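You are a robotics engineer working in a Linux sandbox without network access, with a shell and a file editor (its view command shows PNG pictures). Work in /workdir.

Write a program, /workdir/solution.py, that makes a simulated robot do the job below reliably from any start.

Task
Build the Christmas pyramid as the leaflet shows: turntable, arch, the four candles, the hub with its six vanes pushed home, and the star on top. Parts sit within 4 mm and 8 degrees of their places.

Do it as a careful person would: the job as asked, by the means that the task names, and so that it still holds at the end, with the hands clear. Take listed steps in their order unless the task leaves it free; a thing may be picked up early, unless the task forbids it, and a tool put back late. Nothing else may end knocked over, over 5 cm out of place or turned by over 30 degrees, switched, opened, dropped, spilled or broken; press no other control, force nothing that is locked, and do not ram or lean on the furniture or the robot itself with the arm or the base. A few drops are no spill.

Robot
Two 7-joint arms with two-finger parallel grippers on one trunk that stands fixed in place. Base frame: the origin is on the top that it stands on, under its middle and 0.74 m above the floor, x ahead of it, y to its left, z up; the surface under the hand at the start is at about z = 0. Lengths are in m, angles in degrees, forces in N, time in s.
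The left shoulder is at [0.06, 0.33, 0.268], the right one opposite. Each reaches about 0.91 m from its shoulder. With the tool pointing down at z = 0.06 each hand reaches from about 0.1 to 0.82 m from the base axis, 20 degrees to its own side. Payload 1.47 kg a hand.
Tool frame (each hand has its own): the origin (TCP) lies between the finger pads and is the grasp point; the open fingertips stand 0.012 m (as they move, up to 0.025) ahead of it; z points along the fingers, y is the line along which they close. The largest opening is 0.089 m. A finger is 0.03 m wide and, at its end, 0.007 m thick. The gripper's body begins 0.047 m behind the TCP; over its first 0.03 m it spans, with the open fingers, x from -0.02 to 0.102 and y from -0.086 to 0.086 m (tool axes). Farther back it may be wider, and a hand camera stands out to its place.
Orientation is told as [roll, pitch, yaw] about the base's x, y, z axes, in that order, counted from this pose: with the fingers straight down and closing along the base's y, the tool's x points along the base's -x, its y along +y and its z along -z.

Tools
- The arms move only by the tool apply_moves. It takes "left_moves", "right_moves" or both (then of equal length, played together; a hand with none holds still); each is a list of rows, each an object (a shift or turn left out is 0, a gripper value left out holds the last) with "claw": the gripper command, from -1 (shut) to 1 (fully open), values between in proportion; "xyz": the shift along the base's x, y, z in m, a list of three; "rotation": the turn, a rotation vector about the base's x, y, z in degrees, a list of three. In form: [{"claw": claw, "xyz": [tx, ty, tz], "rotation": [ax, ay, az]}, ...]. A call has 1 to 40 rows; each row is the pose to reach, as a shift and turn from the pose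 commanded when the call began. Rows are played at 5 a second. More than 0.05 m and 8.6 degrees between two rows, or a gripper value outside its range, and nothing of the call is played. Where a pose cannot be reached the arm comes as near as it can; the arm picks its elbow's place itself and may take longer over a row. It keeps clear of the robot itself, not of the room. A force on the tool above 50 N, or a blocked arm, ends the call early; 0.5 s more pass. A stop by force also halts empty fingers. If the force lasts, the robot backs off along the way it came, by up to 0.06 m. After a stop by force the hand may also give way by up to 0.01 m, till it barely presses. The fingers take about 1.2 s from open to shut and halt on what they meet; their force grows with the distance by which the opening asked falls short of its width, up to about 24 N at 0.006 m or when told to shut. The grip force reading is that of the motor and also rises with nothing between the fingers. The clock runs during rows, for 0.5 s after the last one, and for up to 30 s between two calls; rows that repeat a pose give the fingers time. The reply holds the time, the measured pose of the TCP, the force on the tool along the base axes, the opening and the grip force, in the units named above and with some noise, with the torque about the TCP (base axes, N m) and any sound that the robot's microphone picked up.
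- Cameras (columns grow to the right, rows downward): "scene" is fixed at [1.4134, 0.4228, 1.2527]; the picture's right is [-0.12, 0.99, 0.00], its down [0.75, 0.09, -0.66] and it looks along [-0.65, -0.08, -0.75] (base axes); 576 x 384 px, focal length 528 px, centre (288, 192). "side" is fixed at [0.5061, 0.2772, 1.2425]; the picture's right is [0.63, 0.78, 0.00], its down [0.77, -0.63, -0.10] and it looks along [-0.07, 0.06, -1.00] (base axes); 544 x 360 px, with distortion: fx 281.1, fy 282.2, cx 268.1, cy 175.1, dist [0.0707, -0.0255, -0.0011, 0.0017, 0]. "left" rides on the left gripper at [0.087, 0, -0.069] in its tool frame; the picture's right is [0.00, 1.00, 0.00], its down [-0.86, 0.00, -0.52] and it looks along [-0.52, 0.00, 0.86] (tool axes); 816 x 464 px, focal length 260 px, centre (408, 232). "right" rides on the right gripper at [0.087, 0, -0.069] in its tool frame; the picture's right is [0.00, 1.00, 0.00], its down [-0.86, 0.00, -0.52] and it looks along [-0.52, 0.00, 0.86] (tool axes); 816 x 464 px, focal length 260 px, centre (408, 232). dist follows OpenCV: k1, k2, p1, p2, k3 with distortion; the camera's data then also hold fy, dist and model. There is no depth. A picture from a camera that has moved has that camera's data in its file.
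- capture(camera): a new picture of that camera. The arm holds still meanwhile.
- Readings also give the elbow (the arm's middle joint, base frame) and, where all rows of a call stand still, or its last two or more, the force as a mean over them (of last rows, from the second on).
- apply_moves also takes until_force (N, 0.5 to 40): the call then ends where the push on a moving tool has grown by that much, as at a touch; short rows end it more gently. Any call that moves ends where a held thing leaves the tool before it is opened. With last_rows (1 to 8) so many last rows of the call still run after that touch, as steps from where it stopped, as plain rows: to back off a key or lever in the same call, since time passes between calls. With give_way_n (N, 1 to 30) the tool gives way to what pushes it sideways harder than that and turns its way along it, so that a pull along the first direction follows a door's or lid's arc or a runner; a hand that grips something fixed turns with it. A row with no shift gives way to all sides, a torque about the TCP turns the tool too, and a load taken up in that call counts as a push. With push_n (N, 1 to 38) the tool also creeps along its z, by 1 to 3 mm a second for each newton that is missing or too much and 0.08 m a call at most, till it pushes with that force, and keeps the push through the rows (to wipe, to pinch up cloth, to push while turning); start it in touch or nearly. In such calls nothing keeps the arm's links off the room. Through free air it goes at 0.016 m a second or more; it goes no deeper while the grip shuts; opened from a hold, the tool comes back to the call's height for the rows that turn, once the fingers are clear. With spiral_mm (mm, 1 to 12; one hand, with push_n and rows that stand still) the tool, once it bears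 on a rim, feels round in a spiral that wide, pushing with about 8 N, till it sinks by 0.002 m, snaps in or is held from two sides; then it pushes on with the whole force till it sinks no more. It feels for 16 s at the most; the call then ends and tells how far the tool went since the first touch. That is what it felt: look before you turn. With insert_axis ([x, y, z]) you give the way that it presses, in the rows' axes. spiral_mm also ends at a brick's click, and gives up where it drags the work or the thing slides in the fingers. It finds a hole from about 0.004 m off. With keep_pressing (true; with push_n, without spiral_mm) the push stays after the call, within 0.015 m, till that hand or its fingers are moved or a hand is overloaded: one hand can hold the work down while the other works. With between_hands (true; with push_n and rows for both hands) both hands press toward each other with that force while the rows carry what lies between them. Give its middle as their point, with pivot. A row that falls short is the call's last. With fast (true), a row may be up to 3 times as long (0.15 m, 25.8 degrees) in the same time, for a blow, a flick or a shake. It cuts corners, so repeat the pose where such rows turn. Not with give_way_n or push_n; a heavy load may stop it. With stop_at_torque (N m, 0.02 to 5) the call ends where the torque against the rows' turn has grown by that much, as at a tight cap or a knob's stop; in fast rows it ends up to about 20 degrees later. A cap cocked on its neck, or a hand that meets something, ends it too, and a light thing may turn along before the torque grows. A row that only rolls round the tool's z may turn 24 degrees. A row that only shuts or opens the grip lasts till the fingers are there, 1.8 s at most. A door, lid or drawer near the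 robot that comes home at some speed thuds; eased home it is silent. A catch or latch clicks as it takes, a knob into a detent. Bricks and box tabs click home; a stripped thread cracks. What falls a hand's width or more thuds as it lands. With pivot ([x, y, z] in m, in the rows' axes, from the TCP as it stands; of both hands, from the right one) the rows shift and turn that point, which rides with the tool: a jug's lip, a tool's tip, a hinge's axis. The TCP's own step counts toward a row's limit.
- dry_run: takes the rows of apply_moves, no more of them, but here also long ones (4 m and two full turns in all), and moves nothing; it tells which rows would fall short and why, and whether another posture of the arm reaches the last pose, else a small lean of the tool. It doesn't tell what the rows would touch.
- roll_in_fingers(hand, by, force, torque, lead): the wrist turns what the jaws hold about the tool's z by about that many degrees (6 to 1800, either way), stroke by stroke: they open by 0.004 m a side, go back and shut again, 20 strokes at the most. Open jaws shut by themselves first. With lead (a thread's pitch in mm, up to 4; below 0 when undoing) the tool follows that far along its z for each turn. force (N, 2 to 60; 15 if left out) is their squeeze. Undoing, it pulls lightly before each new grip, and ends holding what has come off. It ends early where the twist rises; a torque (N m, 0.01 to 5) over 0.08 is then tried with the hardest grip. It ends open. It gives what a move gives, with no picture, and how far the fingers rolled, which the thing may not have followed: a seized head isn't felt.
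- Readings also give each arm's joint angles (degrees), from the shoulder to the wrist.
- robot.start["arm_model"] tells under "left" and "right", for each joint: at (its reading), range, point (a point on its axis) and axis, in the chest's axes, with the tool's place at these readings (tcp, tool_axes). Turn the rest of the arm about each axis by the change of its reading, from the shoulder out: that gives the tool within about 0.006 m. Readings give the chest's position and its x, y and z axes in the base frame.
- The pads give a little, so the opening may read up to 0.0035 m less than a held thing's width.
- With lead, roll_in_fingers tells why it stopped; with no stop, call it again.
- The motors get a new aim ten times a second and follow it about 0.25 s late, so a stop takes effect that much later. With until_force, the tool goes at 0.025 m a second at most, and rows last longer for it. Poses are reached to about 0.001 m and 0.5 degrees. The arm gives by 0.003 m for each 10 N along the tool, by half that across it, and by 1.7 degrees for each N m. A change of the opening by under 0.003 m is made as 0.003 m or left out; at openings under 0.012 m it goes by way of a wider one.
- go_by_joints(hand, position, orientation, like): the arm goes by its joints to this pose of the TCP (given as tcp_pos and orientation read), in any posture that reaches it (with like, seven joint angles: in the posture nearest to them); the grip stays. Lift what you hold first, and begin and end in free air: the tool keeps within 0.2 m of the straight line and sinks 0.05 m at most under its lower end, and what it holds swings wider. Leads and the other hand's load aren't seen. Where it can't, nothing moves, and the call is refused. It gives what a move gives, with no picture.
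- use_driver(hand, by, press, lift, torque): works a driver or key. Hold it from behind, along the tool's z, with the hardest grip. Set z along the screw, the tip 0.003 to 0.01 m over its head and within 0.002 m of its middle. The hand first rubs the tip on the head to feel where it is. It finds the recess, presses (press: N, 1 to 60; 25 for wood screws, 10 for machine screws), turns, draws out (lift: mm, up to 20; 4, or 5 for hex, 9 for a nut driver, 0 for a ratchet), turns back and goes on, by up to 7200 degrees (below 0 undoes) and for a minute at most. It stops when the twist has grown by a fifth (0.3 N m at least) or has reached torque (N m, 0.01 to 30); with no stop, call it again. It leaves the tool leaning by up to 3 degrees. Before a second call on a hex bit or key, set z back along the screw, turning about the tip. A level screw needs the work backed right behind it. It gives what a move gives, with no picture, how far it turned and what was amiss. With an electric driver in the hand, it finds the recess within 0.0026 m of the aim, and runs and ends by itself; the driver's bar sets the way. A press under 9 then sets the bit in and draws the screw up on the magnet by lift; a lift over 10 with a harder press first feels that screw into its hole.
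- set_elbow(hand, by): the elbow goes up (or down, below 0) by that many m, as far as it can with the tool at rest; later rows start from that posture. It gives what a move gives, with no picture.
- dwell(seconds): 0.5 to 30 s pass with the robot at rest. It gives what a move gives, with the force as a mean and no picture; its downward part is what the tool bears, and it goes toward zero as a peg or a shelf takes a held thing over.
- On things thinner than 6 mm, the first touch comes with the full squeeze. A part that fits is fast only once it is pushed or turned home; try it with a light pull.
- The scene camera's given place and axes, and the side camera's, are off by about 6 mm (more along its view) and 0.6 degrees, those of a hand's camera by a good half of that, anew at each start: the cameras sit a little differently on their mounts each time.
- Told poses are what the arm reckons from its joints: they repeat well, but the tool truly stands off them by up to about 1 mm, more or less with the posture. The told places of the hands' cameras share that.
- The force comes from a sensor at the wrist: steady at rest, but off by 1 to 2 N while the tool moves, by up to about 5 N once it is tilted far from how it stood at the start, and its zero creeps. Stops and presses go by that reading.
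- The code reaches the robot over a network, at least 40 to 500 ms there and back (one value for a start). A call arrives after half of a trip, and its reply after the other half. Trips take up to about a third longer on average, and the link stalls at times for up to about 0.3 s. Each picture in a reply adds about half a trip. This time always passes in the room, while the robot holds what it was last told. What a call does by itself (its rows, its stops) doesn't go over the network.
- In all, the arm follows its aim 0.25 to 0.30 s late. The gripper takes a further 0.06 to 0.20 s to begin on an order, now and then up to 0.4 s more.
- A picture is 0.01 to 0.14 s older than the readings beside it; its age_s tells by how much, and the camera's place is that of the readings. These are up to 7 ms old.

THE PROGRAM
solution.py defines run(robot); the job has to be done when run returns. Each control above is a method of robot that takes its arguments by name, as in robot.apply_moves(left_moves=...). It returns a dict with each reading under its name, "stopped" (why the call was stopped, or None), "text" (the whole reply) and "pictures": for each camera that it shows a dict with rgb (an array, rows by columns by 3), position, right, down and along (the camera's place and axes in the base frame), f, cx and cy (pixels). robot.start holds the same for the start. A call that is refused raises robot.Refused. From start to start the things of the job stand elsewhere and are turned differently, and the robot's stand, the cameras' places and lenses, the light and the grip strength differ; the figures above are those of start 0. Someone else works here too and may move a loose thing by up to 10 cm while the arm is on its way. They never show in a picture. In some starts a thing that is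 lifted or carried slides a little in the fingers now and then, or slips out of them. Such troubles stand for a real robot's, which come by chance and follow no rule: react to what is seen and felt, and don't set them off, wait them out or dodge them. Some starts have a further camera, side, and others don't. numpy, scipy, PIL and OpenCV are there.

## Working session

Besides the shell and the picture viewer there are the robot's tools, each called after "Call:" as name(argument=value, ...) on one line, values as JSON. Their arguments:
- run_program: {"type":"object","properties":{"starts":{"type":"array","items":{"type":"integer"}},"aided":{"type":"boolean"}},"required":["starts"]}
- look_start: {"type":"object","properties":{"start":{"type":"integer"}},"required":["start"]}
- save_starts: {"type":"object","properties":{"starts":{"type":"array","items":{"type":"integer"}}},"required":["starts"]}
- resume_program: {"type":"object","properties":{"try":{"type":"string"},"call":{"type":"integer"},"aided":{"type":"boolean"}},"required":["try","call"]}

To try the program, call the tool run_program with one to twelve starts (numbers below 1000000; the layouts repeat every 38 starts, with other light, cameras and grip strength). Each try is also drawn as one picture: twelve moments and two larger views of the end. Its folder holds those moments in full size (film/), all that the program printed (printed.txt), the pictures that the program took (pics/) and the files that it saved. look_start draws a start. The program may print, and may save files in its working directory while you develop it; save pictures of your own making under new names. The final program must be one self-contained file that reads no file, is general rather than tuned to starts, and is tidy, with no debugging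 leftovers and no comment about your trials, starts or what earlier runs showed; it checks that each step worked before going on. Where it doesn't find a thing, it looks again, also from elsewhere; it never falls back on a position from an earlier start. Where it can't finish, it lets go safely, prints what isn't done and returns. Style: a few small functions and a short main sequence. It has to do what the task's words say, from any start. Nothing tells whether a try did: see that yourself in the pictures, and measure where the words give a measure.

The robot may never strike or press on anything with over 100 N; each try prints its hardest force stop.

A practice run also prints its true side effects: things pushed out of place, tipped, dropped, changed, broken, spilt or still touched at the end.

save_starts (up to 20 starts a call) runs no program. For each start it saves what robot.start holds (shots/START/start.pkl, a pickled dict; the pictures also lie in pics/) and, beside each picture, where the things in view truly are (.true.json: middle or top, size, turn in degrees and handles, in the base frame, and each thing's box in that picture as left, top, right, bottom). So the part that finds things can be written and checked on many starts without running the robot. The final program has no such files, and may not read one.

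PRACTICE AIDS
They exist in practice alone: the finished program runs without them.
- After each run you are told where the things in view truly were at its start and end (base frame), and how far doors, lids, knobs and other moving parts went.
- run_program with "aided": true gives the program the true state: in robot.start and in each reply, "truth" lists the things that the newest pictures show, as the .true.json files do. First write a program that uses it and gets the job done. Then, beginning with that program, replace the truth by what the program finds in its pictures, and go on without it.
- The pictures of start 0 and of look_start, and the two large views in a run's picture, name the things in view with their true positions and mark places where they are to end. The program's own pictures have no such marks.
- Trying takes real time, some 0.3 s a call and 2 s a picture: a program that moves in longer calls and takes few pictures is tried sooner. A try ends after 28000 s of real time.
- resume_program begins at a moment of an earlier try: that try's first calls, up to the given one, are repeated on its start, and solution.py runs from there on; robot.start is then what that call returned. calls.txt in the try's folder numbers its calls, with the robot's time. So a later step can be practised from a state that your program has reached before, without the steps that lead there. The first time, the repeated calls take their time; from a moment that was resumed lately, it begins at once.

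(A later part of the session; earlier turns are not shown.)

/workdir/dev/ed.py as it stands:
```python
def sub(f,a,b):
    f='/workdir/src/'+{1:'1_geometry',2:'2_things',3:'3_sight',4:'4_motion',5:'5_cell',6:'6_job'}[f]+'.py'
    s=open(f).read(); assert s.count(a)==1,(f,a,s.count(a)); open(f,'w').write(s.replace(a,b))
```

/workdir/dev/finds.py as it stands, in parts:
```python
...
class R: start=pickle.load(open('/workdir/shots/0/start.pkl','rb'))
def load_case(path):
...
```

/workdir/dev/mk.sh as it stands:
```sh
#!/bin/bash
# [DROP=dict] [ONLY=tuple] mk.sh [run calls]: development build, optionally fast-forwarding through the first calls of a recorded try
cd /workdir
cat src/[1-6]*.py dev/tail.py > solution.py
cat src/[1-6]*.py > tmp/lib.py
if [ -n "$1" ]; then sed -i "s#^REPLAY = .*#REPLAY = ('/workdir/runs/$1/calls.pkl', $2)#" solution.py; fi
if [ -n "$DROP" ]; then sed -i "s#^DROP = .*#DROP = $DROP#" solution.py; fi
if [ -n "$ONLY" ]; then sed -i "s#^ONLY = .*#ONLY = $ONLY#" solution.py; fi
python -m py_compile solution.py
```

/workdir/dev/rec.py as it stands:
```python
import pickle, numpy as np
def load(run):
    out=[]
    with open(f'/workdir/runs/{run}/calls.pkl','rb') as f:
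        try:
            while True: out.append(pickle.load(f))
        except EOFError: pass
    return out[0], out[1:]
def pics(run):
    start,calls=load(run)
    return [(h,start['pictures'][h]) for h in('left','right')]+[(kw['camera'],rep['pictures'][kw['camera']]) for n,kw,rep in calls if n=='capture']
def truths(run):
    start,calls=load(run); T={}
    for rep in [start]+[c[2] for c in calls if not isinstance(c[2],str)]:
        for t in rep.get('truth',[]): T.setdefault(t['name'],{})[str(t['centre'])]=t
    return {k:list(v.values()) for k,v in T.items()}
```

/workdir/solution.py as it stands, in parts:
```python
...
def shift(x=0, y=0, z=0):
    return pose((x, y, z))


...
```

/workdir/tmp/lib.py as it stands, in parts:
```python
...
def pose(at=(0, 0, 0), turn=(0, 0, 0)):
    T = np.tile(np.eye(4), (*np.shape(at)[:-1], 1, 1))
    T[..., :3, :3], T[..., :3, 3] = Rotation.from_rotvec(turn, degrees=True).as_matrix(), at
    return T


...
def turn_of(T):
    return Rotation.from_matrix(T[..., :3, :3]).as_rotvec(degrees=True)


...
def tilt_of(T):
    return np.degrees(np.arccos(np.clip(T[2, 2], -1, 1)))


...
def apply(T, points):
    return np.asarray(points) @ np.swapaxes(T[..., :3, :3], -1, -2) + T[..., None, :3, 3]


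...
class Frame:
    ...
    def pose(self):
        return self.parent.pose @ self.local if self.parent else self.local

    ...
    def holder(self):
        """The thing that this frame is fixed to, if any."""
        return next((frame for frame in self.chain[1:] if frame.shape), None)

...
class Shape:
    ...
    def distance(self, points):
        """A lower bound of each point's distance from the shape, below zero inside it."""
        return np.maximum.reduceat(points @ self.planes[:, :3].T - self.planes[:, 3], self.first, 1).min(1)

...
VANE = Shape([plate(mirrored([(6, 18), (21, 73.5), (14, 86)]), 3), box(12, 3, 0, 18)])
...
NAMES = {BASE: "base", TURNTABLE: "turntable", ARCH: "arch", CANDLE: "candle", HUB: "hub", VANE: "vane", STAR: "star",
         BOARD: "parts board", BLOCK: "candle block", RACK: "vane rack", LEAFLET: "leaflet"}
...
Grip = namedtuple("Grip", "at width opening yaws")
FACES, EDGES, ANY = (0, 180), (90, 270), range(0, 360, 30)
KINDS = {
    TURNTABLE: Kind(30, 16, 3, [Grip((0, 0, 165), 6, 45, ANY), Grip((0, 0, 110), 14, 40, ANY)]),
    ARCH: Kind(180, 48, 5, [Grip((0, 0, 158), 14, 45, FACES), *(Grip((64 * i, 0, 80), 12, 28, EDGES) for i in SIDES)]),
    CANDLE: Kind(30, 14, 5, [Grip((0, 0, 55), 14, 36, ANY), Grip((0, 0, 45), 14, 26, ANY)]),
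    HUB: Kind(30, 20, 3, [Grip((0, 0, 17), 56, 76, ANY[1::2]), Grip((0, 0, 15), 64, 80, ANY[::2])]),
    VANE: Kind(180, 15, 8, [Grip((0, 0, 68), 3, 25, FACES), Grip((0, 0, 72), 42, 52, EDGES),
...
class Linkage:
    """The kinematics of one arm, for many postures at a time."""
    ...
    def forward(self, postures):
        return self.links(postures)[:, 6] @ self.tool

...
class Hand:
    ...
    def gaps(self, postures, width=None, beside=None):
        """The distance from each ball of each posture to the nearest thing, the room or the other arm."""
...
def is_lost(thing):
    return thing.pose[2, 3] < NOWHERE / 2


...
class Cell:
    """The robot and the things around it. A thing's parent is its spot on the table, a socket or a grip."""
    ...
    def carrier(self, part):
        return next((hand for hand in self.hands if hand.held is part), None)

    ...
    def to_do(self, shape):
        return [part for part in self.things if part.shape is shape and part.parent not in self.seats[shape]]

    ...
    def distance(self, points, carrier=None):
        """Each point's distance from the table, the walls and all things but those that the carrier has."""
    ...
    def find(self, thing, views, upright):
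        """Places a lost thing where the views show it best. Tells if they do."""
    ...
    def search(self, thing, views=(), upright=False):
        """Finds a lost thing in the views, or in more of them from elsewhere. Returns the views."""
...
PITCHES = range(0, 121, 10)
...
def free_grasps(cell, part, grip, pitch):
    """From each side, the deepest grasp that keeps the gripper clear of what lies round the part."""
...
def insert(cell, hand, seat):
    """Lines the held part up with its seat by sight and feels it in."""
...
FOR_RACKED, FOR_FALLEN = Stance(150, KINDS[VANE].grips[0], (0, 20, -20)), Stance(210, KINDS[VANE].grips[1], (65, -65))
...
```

View /workdir/tmp/a.png

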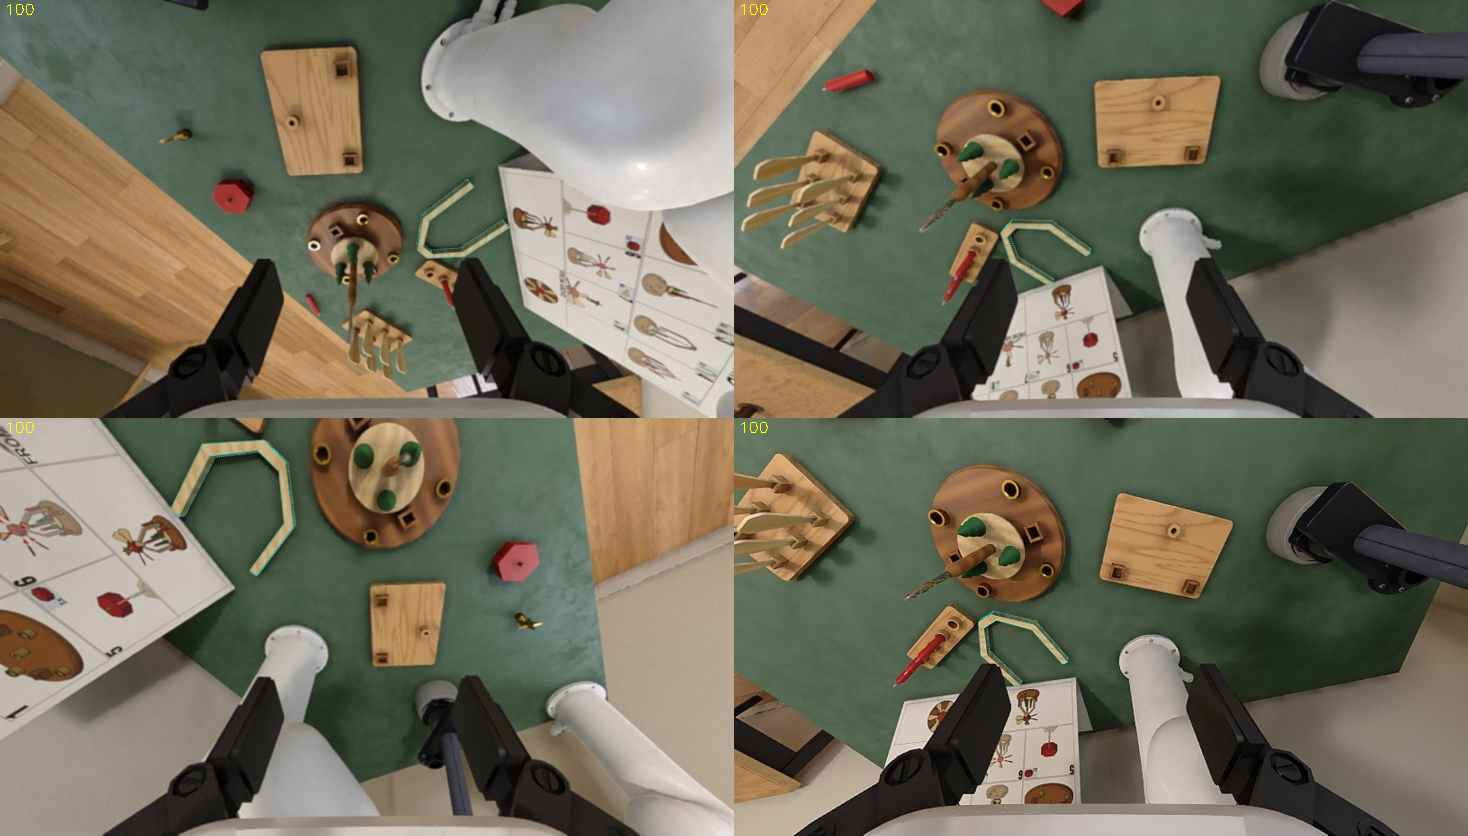

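```bash
cd /workdir && cat > tmp/dur.py <<'E'
import sys,re,glob; sys.path.insert(0,'/workdir/dev')
from finds import *
from rec import load
rows=[]
for d in sorted(glob.glob('runs/03[1-7]_*')):
    try: start,calls=load(os.path.basename(d))
    except Exception as e: continue
    L={h:Linkage(start,h) for h in('left','right')}
    prev=start; pname=None; n=0
    for name,kw,rep in calls:
        if isinstance(rep,str): pname=None; continue
        n+=1
        if name=='go_by_joints' and pname=='go_by_joints' and kw['hand']==ph:
            h=kw['hand']; q0=np.array(prev[h+'_joint angles']); q1=np.array(rep[h+'_joint angles'])
            P=L[h].forward(np.linspace(q0,q1,30))[:,:3,3]; swing=norm(P-np.linspace(P[0],P[-1],30),axis=1).max(); sag=min(P[0,2],P[-1,2])-P[:,2].min()
            rows.append((os.path.basename(d),n,rep['time_s']-prev['time_s'],np.abs(q1-q0),norm(np.diff(P,axis=0),axis=1).sum(),swing,sag,np.abs(q1-kw['like']).max()))
        if 'time_s' in rep and name!='capture': prev=rep
        pname=name; ph=kw.get('hand')
pickle.dump(rows,open('tmp/dur.pkl','wb')); print(len(rows))
E
OMP_NUM_THREADS=1 timeout 550 python tmp/dur.py; python - <<'E'
import pickle,numpy as np
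from scipy.optimize import least_squares
rows=pickle.load(open('/workdir/tmp/dur.pkl','rb'))
T=np.array([r[2] for r in rows]); D=np.array([r[3] for r in rows]); Ln=np.array([r[4] for r in rows])
f=lambda p:p[0]+np.maximum((D*p[1:8]).max(1),Ln*p[8])
p=least_squares(lambda p:f(p)-T,[1]+[1/70]*7+[1/300],loss='cauchy',f_scale=.2).x; print(p[0],1/p[1:]); e=T-f(p); print(np.percentile(e,[1,10,50,90,95,99]))
for i in np.argsort(-e)[:25]: r=rows[i]; print(r[0],r[1],round(r[2],1),round(e[i],1),r[3].round(),round(r[4]),'swing',round(r[5]),'sag',round(r[6]),'off',round(r[7]))
E
```

```text
982
0.9450072730308173 [ 51.98792742  50.23682888  51.46966408  52.06585123  51.04745755
  54.50939699  51.38740865 399.26966945]
[-0.37996722 -0.14540474  0.00915021  0.60514111  0.80653784  1.134495  ]
037_start1011 580 5.2 2.6 [68. 58.  2. 46.  0. 12. 57.] 659 swing 129 sag 0 off 1
037_start1011 662 4.8 2.2 [67. 58.  4. 46.  1. 12.  0.] 661 swing 130 sag 0 off 2
036_start1001 495 4.6 1.9 [ 5.  6.  2. 46. 83. 42. 89.] 565 swing 126 sag 36 off 0
037_start1016 508 4.4 1.6 [68. 74.  1. 72.  0.  2.  0.] 721 swing 153 sag 0 off 2
037_start1009 126 4.2 1.6 [74. 82. 52. 43. 18. 55. 86.] 246 swing 83 sag 24 off 0
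037_start1002 516 4.3 1.5 [68. 74.  1. 72.  0.  2.  1.] 723 swing 154 sag 0 off 2
037_start1002 586 4.3 1.5 [68. 74.  0. 72.  1.  2.  0.] 723 swing 155 sag 0 off 3
036_start1010 285 5.2 1.5 [  2.  13.  26.   4.  23.  44. 144.] 269 swing 34 sag 0 off 4
037_start1016 442 4.4 1.3 [ 51.  30.  67.  12.  70.  50. 108.] 314 swing 83 sag 14 off 1
037_start1016 581 4.1 1.3 [69. 75.  0. 73.  1.  2.  0.] 725 swing 156 sag 0 off 2
037_start1009 279 3.6 1.1 [60. 71. 50. 25. 21. 30. 81.] 180 swing 64 sag 18 off 0
036_start1001 435 4.1 1.0 [ 29.  63.  20.  14.  51.  64. 109.] 371 swing 73 sag 0 off 0
036_start1001 254 2.6 1.0 [ 2. 13. 23.  0.  7. 14. 33.] 187 swing 12 sag 0 off 1
031_start219 386 3.5 1.0 [56. 20.  2. 82. 57. 79. 42.] 544 swing 93 sag 0 off 1
036_start1001 409 2.9 1.0 [51. 28. 45.  8.  0.  1.  4.] 142 swing 20 sag 0 off 1
031_start219 414 2.7 1.0 [ 2. 20. 22. 17.  1. 42. 27.] 312 swing 27 sag 0 off 0
036_start1001 31 2.4 1.0 [25.  4.  3. 17.  1. 13. 11.] 194 swing 13 sag 0 off 0
036_start1008 44 2.1 1.0 [ 5.  7.  3. 10.  3.  2.  5.] 52 swing 1 sag 0 off 5
036_start1004 51 3.0 0.9 [18. 56.  1. 33. 13. 22. 46.] 411 swing 43 sag 0 off 1
031_start137 303 2.6 0.9 [ 0. 14.  0. 38.  0. 25.  0.] 150 swing 9 sag 0 off 1
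031_start219 349 2.6 0.9 [ 0. 14.  0. 38.  0. 25.  0.] 150 swing 9 sag 0 off 1
031_start137 364 2.6 0.9 [ 0. 14.  0. 38.  0. 25.  0.] 150 swing 9 sag 0 off 1
031_start230 242 3.2 0.9 [49. 67. 44.  8. 36. 63. 47.] 435 swing 62 sag 0 off 0
031_start137 394 2.6 0.9 [ 0. 14.  0. 38.  0. 25.  0.] 150 swing 9 sag 0 off 0
031_start219 336 3.1 0.9 [36. 58. 40.  0. 47. 43. 64.] 366 swing 45 sag 0 off 0
```

```bash
cd /workdir && cat > tmp/g.py <<'E'
import sys; sys.path.insert(0,'/workdir/dev')
from finds import *
from rec import load
start,calls=load('037_start1009'); R.start=start
cell=Cell(R); h=cell.left
calls=[c for c in calls if not isinstance(c[2],str)]
q0=np.array(calls[108][2]['left_joint angles']); q1=np.array(calls[109][1]['like'])
Q=np.linspace(q0,q1,11); T=h.linkage.forward(Q); P=T[:,:3,3]
for q,t,p in zip(Q,T,np.linspace(P[0],P[-1],11)): print(q,t[:3,3],round(norm(t[:3,3]-p)), h.gaps(q).min().round())
print(start['arm_model']['left']['range'])
E
OMP_NUM_THREADS=1 python tmp/g.py; for r in 030_start238 024_start218 024_start211 024_start205 036_start1008; do grep -m1 -B1 leant runs/$r/log.txt | cut -c1-230; done
```

```text
[  0.6 -22.2  -1.7 160.1 -12.9  60.  -23.9] [284.2 371.3 101.3] 0 50.0
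[  6.  -15.   -6.3 151.6 -12.6  66.4  -8.2] [302.9 369.  113.8] 8 69.0
[ 11.4  -7.8 -10.9 143.2 -12.4  72.9   7.4] [321.9 369.5 124.6] 20 73.0
[ 16.8  -0.7 -15.6 134.7 -12.1  79.3  23.1] [341.4 371.3 134.6] 33 74.0
[ 22.2   6.5 -20.2 126.3 -11.8  85.8  38.8] [361.4 372.8 144.8] 46 73.0
[ 27.6  13.7 -24.8 117.8 -11.5  92.2  54.4] [381.8 372.1 156.5] 56 69.0
[ 33.1  20.9 -29.4 109.3 -11.3  98.7  70.1] [402.3 367.  170.2] 62 63.0
[ 38.5  28.1 -34.  100.9 -11.  105.1  85.8] [422.  355.4 186.4] 61 51.0
[ 43.9  35.2 -38.7  92.4 -10.7 111.6 101.4] [439.7 335.5 204.7] 51 7.0
[ 49.3  42.4 -43.3  84.  -10.5 118.  117.1] [453.3 305.9 224. ] 31 -42.0
[ 54.7  49.6 -47.9  75.5 -10.2 124.4 132.7] [460.4 266.2 242.7] 0 -95.0
[[-175.0, 175.0], [-116.0, 118.0], [-175.0, 175.0], [-3.0, 181.0], [-175.0, 175.0], [-95.0, 178.0], [-175.0, 175.0]]
   REFUSED go_by_joints it found no way there; nothing moved
   [24 88s/2.7] go_by_j left t=51.5 [187.1 251.3 492.5] [2.7, 11.0, -151.8] F [0.1, 0.1, 0.2] w 45.1 [-14 -61  13 113  11 116  27] the left forearm leant on something, up to 73 N | | | stopped (left hand): the arm was blocked (for
   see arch 0.68 [134.1 197.2  13. ] y46.7 t0.4 e[ 0.9 -0.2  1. ] | parts board 0.85 [166.8 166.4   1.1] y46.8 t0.1 e[ 0.8 -0.6  1.1]
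   [49 190s/4.3] apply_m left t=92.6 [130.1 193.9 178.4] [-0.7, 20.3, -134.1] F [0.2, 0.1, 0.1] w 45.1  the left upper arm leant on something, up to 63 N | | | stopped in row 11 (left hand): the arm was blocked (upper arm on somet
   see arch 0.79 [155.6 175.6  11.4] y15.4 t0.3 e[ 0.3  0.3 -0.6] | parts board 0.83 [167.6 132.2  -0.6] y15.4 t0.0 e[ 0.6  0.2 -0.6]
   [48 187s/2.5] apply_m left t=97.8 [143.6 172.2 201.2] [-0.6, 19.9, -165.6] F [-0.4, 0.0, -0.1] w 45.1  the left upper arm leant on something, up to 45 N | 
   watch 235 19
   [71 282s/12.2] go_by_j left t=165.5 [317.7 323.3 243.3] [1.0, -18.3, -48.5] F [-0.5, 0.6, -1.3] w 44.9 [-17 -57   4 160  21  68 111] the left forearm leant on something, up to 56 N | | | stopped (left hand): the arm was blocked
   [43 239s/2.8] go_by_j left t=100.7 [149.9 235.8 389.9] [0.0, 0.1, -110.3] F [0.0, -0.5, 0.1] w 88.3 [ 98 -70 -14 132 -15 116 156] 
   [44 242s/2.5] go_by_j left t=102.8 [150.7 234.9 337.6] [-0.7, 0.9, -110.7] F [0.1, -0.2, 0.0] w 88.3 [102 -76 -17 142 -18 114 160] the left upper arm leant on something, up to 25 N | | stopped (left hand): the arm was blocked; 
```

```bash
cd /workdir && cat >> tmp/g.py <<'E'
qs=np.array(calls[109][2]['left_joint angles']); Ts=h.linkage.forward(qs)[0]
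for s in (.28,.3,.32,.34):
    t=h.linkage.forward(q0+s*(q1-q0))[0]; print(s,(Ts-t)[:3,3],turn_of(Ts@inv(t)))
print(h.gaps(qs).min())
E
OMP_NUM_THREADS=1 python tmp/g.py | tail -5
```

```text
0.28 [7.6 1.7 4.2] [ -9.5 -36.3   6.4]
0.3 [3.7 1.3 2.2] [-10.8 -36.9   3.2]
0.32 [-0.3  0.9  0.2] [-12.1 -37.4  -0.1]
0.34 [-4.3  0.6 -1.8] [-13.5 -37.9  -3.3]
-24.646155804061436
```

```bash
cd /workdir && cat > tmp/pl.py <<'E'
import sys; sys.path.insert(0,'/workdir/dev')
from finds import *
cell,thing,views,c=load_case(sys.argv[1]); cell.find(thing,views[:4],False)
for t in cell.things:
    if t.shape is VANE: print(t.pose[:3,3],tilt_of(t.pose).round(), NAMES[t.holder.shape] if t.holder else '')
for g,grip in enumerate(KINDS[VANE].grips):
    print(g,[(p,[(round(x.shallow,2),x.pad[0,3]) for x in free_grasps(cell,thing,grip,p)]) for p in PITCHES if list(free_grasps(cell,thing,grip,p))])
pickle.dump(thing.pose,open('tmp/pose.pkl','wb'))
print(thing.pose, cell.distance(apply(thing.pose,thing.shape.points),thing).min())
E
OMP_NUM_THREADS=1 python tmp/pl.py cases/037_start1002_16_vane.pkl | grep -v maybe; grep -vE "^      maybe" runs/037_start1002/log.txt | sed -n '/choose vane left 493/,/===== star/p' | grep -vE "capture|go_by" | cut -c1-190 | head -50
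```

```text
find vane [667.3 455.2   1.4] 52.8 84 4
[609.4 465.5   1.5] 90.0 
[411.5 244.4 211.3] 90.0 hub
[667.3 455.2   1.4] 73.0 
[398.8 223.6 211.1] 90.0 hub
[386.7 230.5 211.2] 90.0 hub
[387.2 244.1 211.1] 89.0 hub
0 []
1 []
2 []
[[  0.6  -0.4   0.7 667.3]
 [  0.8   0.   -0.6 455.2]
 [  0.2   0.9   0.3   1.4]
 [  0.    0.    0.    1. ]] -1.2423620423478732
choose vane left 493 pitch 70 grip 0 pad [12.  23.2] 76
   [595 2837s/1.6] apply_m left t=1324.3 [317.8 510.1 390.2] [-0.1, -0.2, -66.3] F [-0.1, 0.4, 0.0] w 24.9  
   see vane 0.74 [605.5 366.3   4.2] y149.0 t81.1 e[  6.6  33.  -44.1]
   [598 2846s/3.3] apply_m left t=1329.7 [653.9 401.8  63.6] [15.3, -10.6, -156.6] F [-0.2, 0.4, 0.3] w 24.9  
   see vane 0.62 [606.  367.6   4. ] y148.3 t81.0 e[  7.4  33.8 -44.3]
   [600 2856s/8.3] apply_m left t=1336.6 [656.2 401.9  35.8] [15.3, -10.6, -156.6] F [-0.4, 0.4, 0.3] w 24.9  
   [601 2859s/2.7] apply_m left t=1338.1 [656.3 402.5  37.5] [15.4, -10.2, -156.5] F [0.2, 0.7, 3.5] w 0.0  
   [602 2863s/4.4] apply_m left t=1340.6 [656.1 402.   76.1] [15.3, -10.4, -156.5] F [-0.3, 0.3, -0.1] w 0.0  
Trying again, as the vane slipped out of the fingers.
   [606 2877s/2.9] apply_m left t=1350.3 [566.6 322.3 319.7] [0.3, 0.0, 49.0] F [-0.2, 0.3, -0.2] w 88.8  
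find vane [667.28 455.07   1.31] -127.3 91 4
   see vane 0.72 [667.3 455.1   1.3] y-127.3 t73.2 e[-1.6  0.2 -1.3]
{-15: 9999, 0: 9999, 15: 9999, 30: 468, 45: 383, 60: 375, 75: 351, 90: 348}
   see hub 0.79 [399.5 236.6 197.4] y150.0 t1.1 e[ 0.2 -0.5 -0.6] | turntable 0.73 [399.2 237.2  22. ] y79.3 t0.3 e[-0.2  0.3 -0. ] | base 0.63 [399.2 237.2   0.1] y-135.3 t0.1 e[-0.8  0.2  
   [617 2928s/4.3] apply_m right t=1375.3 [399.3 238.2 252.8] [0.1, 0.0, -60.1] F [-0.8, 0.3, -0.4] w 76.4  
   [618 2931s/3.7] apply_m right t=1378.0 [398.9 236.3 240.7] [0.1, 0.0, -60.1] F [-0.7, 0.4, -0.1] w 76.4  
   [619 2937s/5.8] apply_m right t=1380.2 [399.  236.3 240.8] [0.1, 0.0, -60.1] F [-0.8, 0.3, 0.2] w 56.0  
   [620 2941s/3.5] apply_m right t=1381.3 [400.  236.5 240.8] [-1.0, 0.0, -60.1] F [-0.8, 0.2, 1.8] w 56.0  
===== vane
nothing suits
   [621 2976s/27.8] apply_m right t=1390.7 [400.1 236.1 240.2] [-1.0, 0.0, -60.1] F [-0.7, 0.3, -0.2] w 76.4  
   [622 2981s/4.4] apply_m right t=1393.6 [400.5 236.8 284.6] [-1.0, 0.0, -60.1] F [-0.5, 0.1, -0.1] w 76.4  
nothing suits
   [624 2992s/3.7] apply_m left t=1399.7 [317.9 510.6 390.4] [0.0, 0.0, -25.1] F [-0.2, 0.2, -0.1] w 0.0  
   see vane 0.85 [668.5 455.2   1.8] y-127.6 t73.3 e[-0.5  0.1 -0.8]
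   [627 3003s/5.1] apply_m left t=1405.2 [712.4 427.2  59.5] [-0.1, 0.2, -120.0] F [-0.4, 0.5, 0.1] w 0.0  
   [628 3010s/6.9] apply_m left t=1409.4 [713.1 427.3  46.6] [-0.2, 0.2, -120.0] F [-0.5, 0.3, 1.0] w 0.0  stopped in row 18 (left hand): the force on the tool changed by as much as was aske
   [629 3016s/6.3] apply_m left t=1412.3 [700.8 455.3  38.1] [-0.1, 0.2, -119.9] F [-0.2, 0.4, 0.3] w 0.0  
   [630 3021s/5.0] apply_m left t=1415.2 [701.4 455.2  87.9] [-0.1, 0.2, -120.0] F [-0.2, 0.4, -0.2] w 0.0  
Trying again, as the vane could not be taken from where it was.
   [634 3035s/2.6] apply_m left t=1424.2 [635.1 405.2 320. ] [0.0, 0.2, 56.5] F [-0.5, 0.3, 0.1] w 88.8  
find vane [667.36 455.68   2.72] -127.9 88 4
   see vane 0.71 [667.4 455.7   2.7] y-127.9 t73.9 e[-0.4  0.7 -0.4]
{-15: 9999, 0: 9999, 15: 9999, 30: 455, 45: 383, 60: 375, 75: 351, 90: 347}
   see hub 0.79 [399.7 236.3 197.6] y149.8 t1.6 e[ 0.3 -1.  -0.4] | turntable 0.74 [399.4 237.2  22.1] y79.3 t0.3 e[-0.1  0.1  0.1] | base 0.62 [399.4 237.2   0.2] y-135.2 t0.1 e[-0.7  0.2  
   [646 3082s/3.3] apply_m right t=1455.9 [398.2 238.4 252.8] [0.1, -0.1, -60.2] F [-1.0, 0.4, -0.3] w 76.4  
   [647 3085s/2.7] apply_m right t=1458.6 [400.3 235.8 241. ] [0.0, -0.1, -60.2] F [-0.8, 0.4, -0.3] w 76.4  
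   [648 3088s/3.5] apply_m right t=1460.6 [400.2 235.9 241.2] [0.1, -0.1, -60.2] F [-1.0, 0.4, -0.2] w 56.0  
   [649 3091s/2.5] apply_m right t=1461.7 [400.8 236.6 241.1] [-1.5, 0.1, -59.9] F [-0.7, 0.5, 0.1] w 56.0  
===== vane
nothing suits
   [650 3119s/20.7] apply_m right t=1470.3 [400.7 236.6 241. ] [-1.4, 0.0, -59.9] F [-0.6, 0.5, -0.2] w 76.4  
   [651 3122s/3.5] apply_m right t=1473.2 [402.  236.8 285.6] [-1.4, 0.1, -59.9] F [-0.6, 0.5, -0.6] w 76.4  
nothing suits
   [653 3132s/3.3] apply_m left t=1480.0 [317.9 510.1 390.4] [0.0, -0.2, -66.8] F [-0.3, 0.6, 0.0] w 0.0  
Trying again, as the left hand can't get there.
{-15: 9999, 0: 9999, 15: 9999, 30: 489, 45: 382, 60: 375, 75: 351, 90: 348}
   see hub 0.79 [399.7 236.4 197.6] y149.9 t0.7 e[-0.5 -0.7 -0.4] | turntable 0.72 [399.4 237.2  21.9] y79.3 t0.3 e[-0.   0.1 -0.1] | base 0.63 [399.3 237.2   0.1] y-135.1 t0.1 e[-0.7  0.1  
   [656 3143s/3.0] apply_m right t=1486.4 [400.  236.4 253. ] [0.0, 0.1, -59.9] F [-0.6, 0.5, -0.4] w 76.4  
   [657 3147s/3.5] apply_m right t=1489.1 [400.3 236.2 241.1] [0.0, 0.1, -59.9] F [-0.4, 0.3, -0.3] w 76.4  
```

```bash
cd /workdir && python - <<'E'
import sys; sys.path.insert(0,'dev')
from ed import sub
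sub(2,'''                            Grip((0, 0, 4), 12, 19, EDGES)]),''','''                            Grip((0, 0, 4), 12, 19, EDGES), Grip((0, 0, 36), 25, 38, EDGES)]),''')
sub(6,'''    fallen |= cell.left.held is vane and cell.left.opening == FOR_FALLEN.grip.opening
''','''    fallen |= cell.left.held is vane and cell.left.opening != FOR_RACKED.grip.opening
''')
sub(6,'''    for shape, seats in cell.seats.items():
        while parts := cell.to_do(shape):
            part = min(parts, key=lambda part: (not cell.carrier(part), is_lost(part), cell.attempts[part] // 2))
            if is_lost(part):
''','''    trouble_with = lambda part: (not cell.carrier(part), is_lost(part), cell.attempts[part] // 2 + (part in cell.loose))
    for shape, seats in cell.seats.items():
        while parts := cell.to_do(shape):
            if is_lost(part := min(parts, key=trouble_with)):
''')
E
dev/mk.sh; sed -i 's/^cell,thing,views,c=load_case(sys.argv\[1\]);/cell,thing,views,c=load_case(sys.argv[1]); [setattr(t.parent,"local",shift(2000,0,0)) for t in cell.loose if t.shape is VANE and t is not thing];/' tmp/pl.py; for c in 037_start1002_16 037_start1002_12 037_start1011_09; do OMP_NUM_THREADS=1 python tmp/pl.py cases/${c}_vane.pkl | grep -v maybe | grep -v "hub$" | cut -c1-400; done
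```

```text
find vane [667.3 455.2   1.4] 52.8 84 4
[2000.     0.     1.5] 90.0 
[667.3 455.2   1.4] 73.0 
0 []
1 []
2 []
3 [(40, [(1, np.float64(12.0)), (0.85, np.float64(-10.2))]), (50, [(0.85, np.float64(10.2)), (0.85, np.float64(-10.2))]), (60, [(0.85, np.float64(10.2)), (0.85, np.float64(-10.2))]), (70, [(0.85, np.float64(10.2)), (0.85, np.float64(-10.2))]), (80, [(0.85, np.float64(10.2)), (0.85, np.float64(-10.2))]), (110, [(1, np.float64(-12.0)), (1, np.float64(12.0))]), (120, [(1, np.float64(-12.0))])]
[[  0.6  -0.4   0.7 667.3]
 [  0.8   0.   -0.6 455.2]
 [  0.2   0.9   0.3   1.4]
 [  0.    0.    0.    1. ]] -1.2423620423478732
find vane [677.7 439.8   4.8] -123.6 82 4
[2000.     0.     1.5] 90.0 
[677.7 439.8   4.8] 73.0 
[776.7 363.8  12. ] 0.0 vane rack
[727.2 329.8  12. ] 0.0 vane rack
[677.8 295.8  12. ] 0.0 vane rack
0 []
1 [(80, [(0.7, np.float64(8.399999999999999)), (0.7, np.float64(-8.399999999999999))]), (90, [(0.7, np.float64(8.399999999999999)), (0.7, np.float64(-8.399999999999999))]), (100, [(0.7, np.float64(8.399999999999999)), (0.7, np.float64(-8.399999999999999))]), (110, [(0.7, np.float64(8.399999999999999)), (0.7, np.float64(-8.399999999999999))]), (120, [(0.85, np.float64(-10.2))])]
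2 [(70, [(1, np.float64(0.0)), (1, np.float64(0.0))]), (80, [(0.85, np.float64(10.2)), (0.85, np.float64(-10.2))]), (90, [(0.85, np.float64(10.2)), (0.85, np.float64(-10.2))]), (100, [(1, np.float64(12.0)), (1, np.float64(-12.0))]), (110, [(1, np.float64(12.0)), (1, np.float64(-12.0))]), (120, [(1, np.float64(-12.0))])]
3 [(60, [(1, np.float64(-12.0))]), (70, [(1, np.float64(-12.0))]), (80, [(1, np.float64(0.0))]), (90, [(0.85, np.float64(0.0)), (0.85, np.float64(0.0))]), (100, [(0.7, np.float64(0.0)), (0.7, np.float64(0.0))]), (110, [(0.7, np.float64(8.399999999999999)), (0.7, np.float64(0.0))]), (120, [(0.7, np.float64(-8.399999999999999))])]
[[ -0.5   0.3   0.8 677.7]
 [ -0.8  -0.1  -0.6 439.8]
 [ -0.1  -0.9   0.3   4.8]
 [  0.    0.    0.    1. ]] 2.522055357462565
find vane [618.  220.6  38.3] -142.6 36 4
[618.  220.6  38.3] 105.0 
[658.5 248.8  10.9] 0.0 vane rack
[707.  284.1  10.8] 0.0 vane rack
[580.5 253.9  11. ] 0.0 vane rack
[629.  289.2  10.9] 0.0 vane rack
[677.6 324.5  10.8] 0.0 vane rack
0 [(30, [(0.7, np.float64(-8.399999999999999))]), (40, [(0, np.float64(0.0))]), (50, [(0, np.float64(0.0))]), (60, [(0.4, np.float64(4.800000000000001)), (0, np.float64(0.0))]), (70, [(0, np.float64(0.0)), (0, np.float64(0.0))]), (80, [(0, np.float64(0.0)), (0, np.float64(0.0))]), (90, [(0, np.float64(0.0)), (0, np.float64(0.0))]), (100, [(0, np.float64(0.0)), (0.4, np.float64(0.0))]), (110, [(0, 
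1 []
2 []
3 []
[[ -0.2  -0.6  -0.8 618. ]
 [ -0.2   0.8  -0.6 220.6]
 [  1.    0.   -0.3  38.3]
 [  0.    0.    0.    1. ]] -0.512671267281938
```

```bash
cd /workdir && pgrep -f cases.py | xargs -r kill; ls cases/*.pkl > tmp/all.txt; wc -l < tmp/all.txt; (OMP_NUM_THREADS=1 python dev/finds.py $(sed -n '1~2p' tmp/all.txt) > tmp/f1.txt 2>&1 & OMP_NUM_THREADS=1 python dev/finds.py $(sed -n '2~2p' tmp/all.txt) > tmp/f2.txt 2>&1; wait); sort tmp/f1.txt tmp/f2.txt | sed -E 's/_start/ /; s/ +/ /g' | cut -c1-130
```

```text
82
Still running in the background as job /tmp/bash_jobs.1000/07d4a5195e3c (pid 12625).
```

```bash
cd /workdir && sort tmp/f1.txt tmp/f2.txt | python -c "
import sys,re,numpy as np
for l in sys.stdin:
    m=re.search(r'err \[([^\]]*)\]',l)
    e=np.linalg.norm([float(x) for x in m.group(1).split()]) if m else 999
    if e>4 or ' 8:' in l: print(re.sub(' +',' ',l.strip())[:170])
"
```

```text
030_start239_11_candle [690. 464. 7.] 90 4:13s 8:21s 12:31s err [ 1. -3.2 -0.1] tilt 90 low 0.0 support 0.86
036_start1002_10_vane [714. 373. 54.] 75 4:11s 8:20s 12:30s 16:40s NOT FOUND
036_start1010_12_candle [483. 414. 49.] 0 4:11s 8:22s err [ 0.1 0.3 -0.4] tilt 0 low 11.4 socket support 0.81
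037_start1002_10_vane [727. 395. 20.] 149 4:11s err [-31.2 -26. 35.1] tilt 7 low 11.6 support 0.64
037_start1002_13_vane [648. 339. 55.] 86 4:10s err [ 34.4 170.3 -53.3] tilt 90 low 0.0 support 0.92
037_start1002_14_vane [700. 426. 15.] 159 4:11s err [-47.6 -35.4 -11.6] tilt 96 low -20.7 support 0.70
037_start1011_11_vane [705. 288. 55.] 84 4:11s err [ 37.2 205.9 -53.5] tilt 90 low 0.0 support 0.90
037_start1011_12_vane [705. 288. 55.] 84 4:10s err [-44.9 278.9 -53.5] tilt 90 low 0.0 support 0.90
037_start1011_14_vane [580. 256. 55.] 88 4:10s err [208.6 152.1 -40.5] tilt 78 low -0.0 support 0.76
037_start1013_12_candle [611. 430. 49.] 0 4:10s 8:19s err [-1.2 -0.5 2.6] tilt 1 low 14.3 socket support 0.80
037_start1016_10_vane [538. 640. 37.] 58 4:9s 8:18s NOT FOUND
037_start1016_11_vane [538. 640. 37.] 58 4:10s err [ 88.1 -284.7 17.5] tilt 1 low 11.5 socket support 0.68
037_start1016_12_vane [538. 640. 37.] 58 4:10s err [ -23.2 -287.1 -30.2] tilt 86 low 1.2 support 0.86
037_start1016_13_vane [538. 640. 37.] 58 4:10s err [ -24.8 -288.8 -35.4] tilt 90 low 0.1 support 0.89
037_start1016_14_vane [538. 640. 37.] 58 4:9s err [ 164.1 -310.4 18.4] tilt 2 low 12.3 socket support 0.72
037_start1016_15_vane [538. 640. 37.] 58 4:10s err [ -36.9 -277.2 -35.5] tilt 90 low 0.0 support 0.93
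037_start1016_16_vane [538. 640. 37.] 58 4:9s err [ -29.7 -261.4 -35.5] tilt 90 low 0.0 support 0.93
037_start1016_17_vane [538. 640. 37.] 58 4:10s err [123. -23.7 -35.5] tilt 90 low 0.0 support 0.90
```

```bash
cd /workdir && python - <<'E'
import sys; sys.path.insert(0,'dev')
from ed import sub
sub(5,'''            if room(part.pose).min() < 5 and np.percentile(room(shift(z=3) @ part.pose), 30) > -1:
''','''            gaps = room(shift(z=3) @ part.pose)
            if -12 < gaps.min() < 8 and np.percentile(gaps, 30) > -1:
''')
E
dev/mk.sh; grep -n "^DROP\|^ONLY\|^REPLAY" solution.py; OMP_NUM_THREADS=1 python dev/finds.py cases/037_start1002_14_vane.pkl cases/037_start1002_16_vane.pkl cases/037_start1011_09_vane.pkl & OMP_NUM_THREADS=1 python dev/fake.py 1 3 4 | cut -c1-250; wait; awk 'length>120' src/*.py | grep -v DEV
```

```text
1634:DROP = {}
1635:ONLY = ()
1657:REPLAY = (None, 0)
037_start1002_14_vane [700. 426.  15.] 159 4:9s err [-52.3 -35.   -4.1] tilt 82 low -5.1  support 0.68 
037_start1002_16_vane [700. 428.  15.] 160 4:8s err [-1.6  0.3 -1.3] tilt 74 low -0.4  support 0.83 
037_start1011_09_vane [584. 197.  28.] 91 4:8s err [ 0.  -0.4 -0.5] tilt 105 low -0.7  support 0.80 
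1 28s sim 600 n 282 tuR19 arL83 caL56 caL51 caL66 caL98 huL48 vaL152 vaL139 vaL130 vaL154/10 vaL148 vaL125 stL53 W 203 []   Z [390, 390, 390, 412] in [4, 63, 64, 83]
3 24s sim 605 n 287 tuR19 arL133 caL56 caL55 caL72 caL96 huL50 vaL150 vaL135 vaL129 vaL149 vaL132 vaL119 stL51 W 203 []   Z [390, 390, 390, 390] in [43, 56, 70, 70]
4 21s sim 598 n 280 tuR19 arR44 caL57 caL52 caL66 caL97 huL47 vaL131 vaL120 vaL134 vaL121 vaL114 vaL114 stL51 W 223 []   Z [390, 390, 392, 438] in [50, 76, 87, 95]
```

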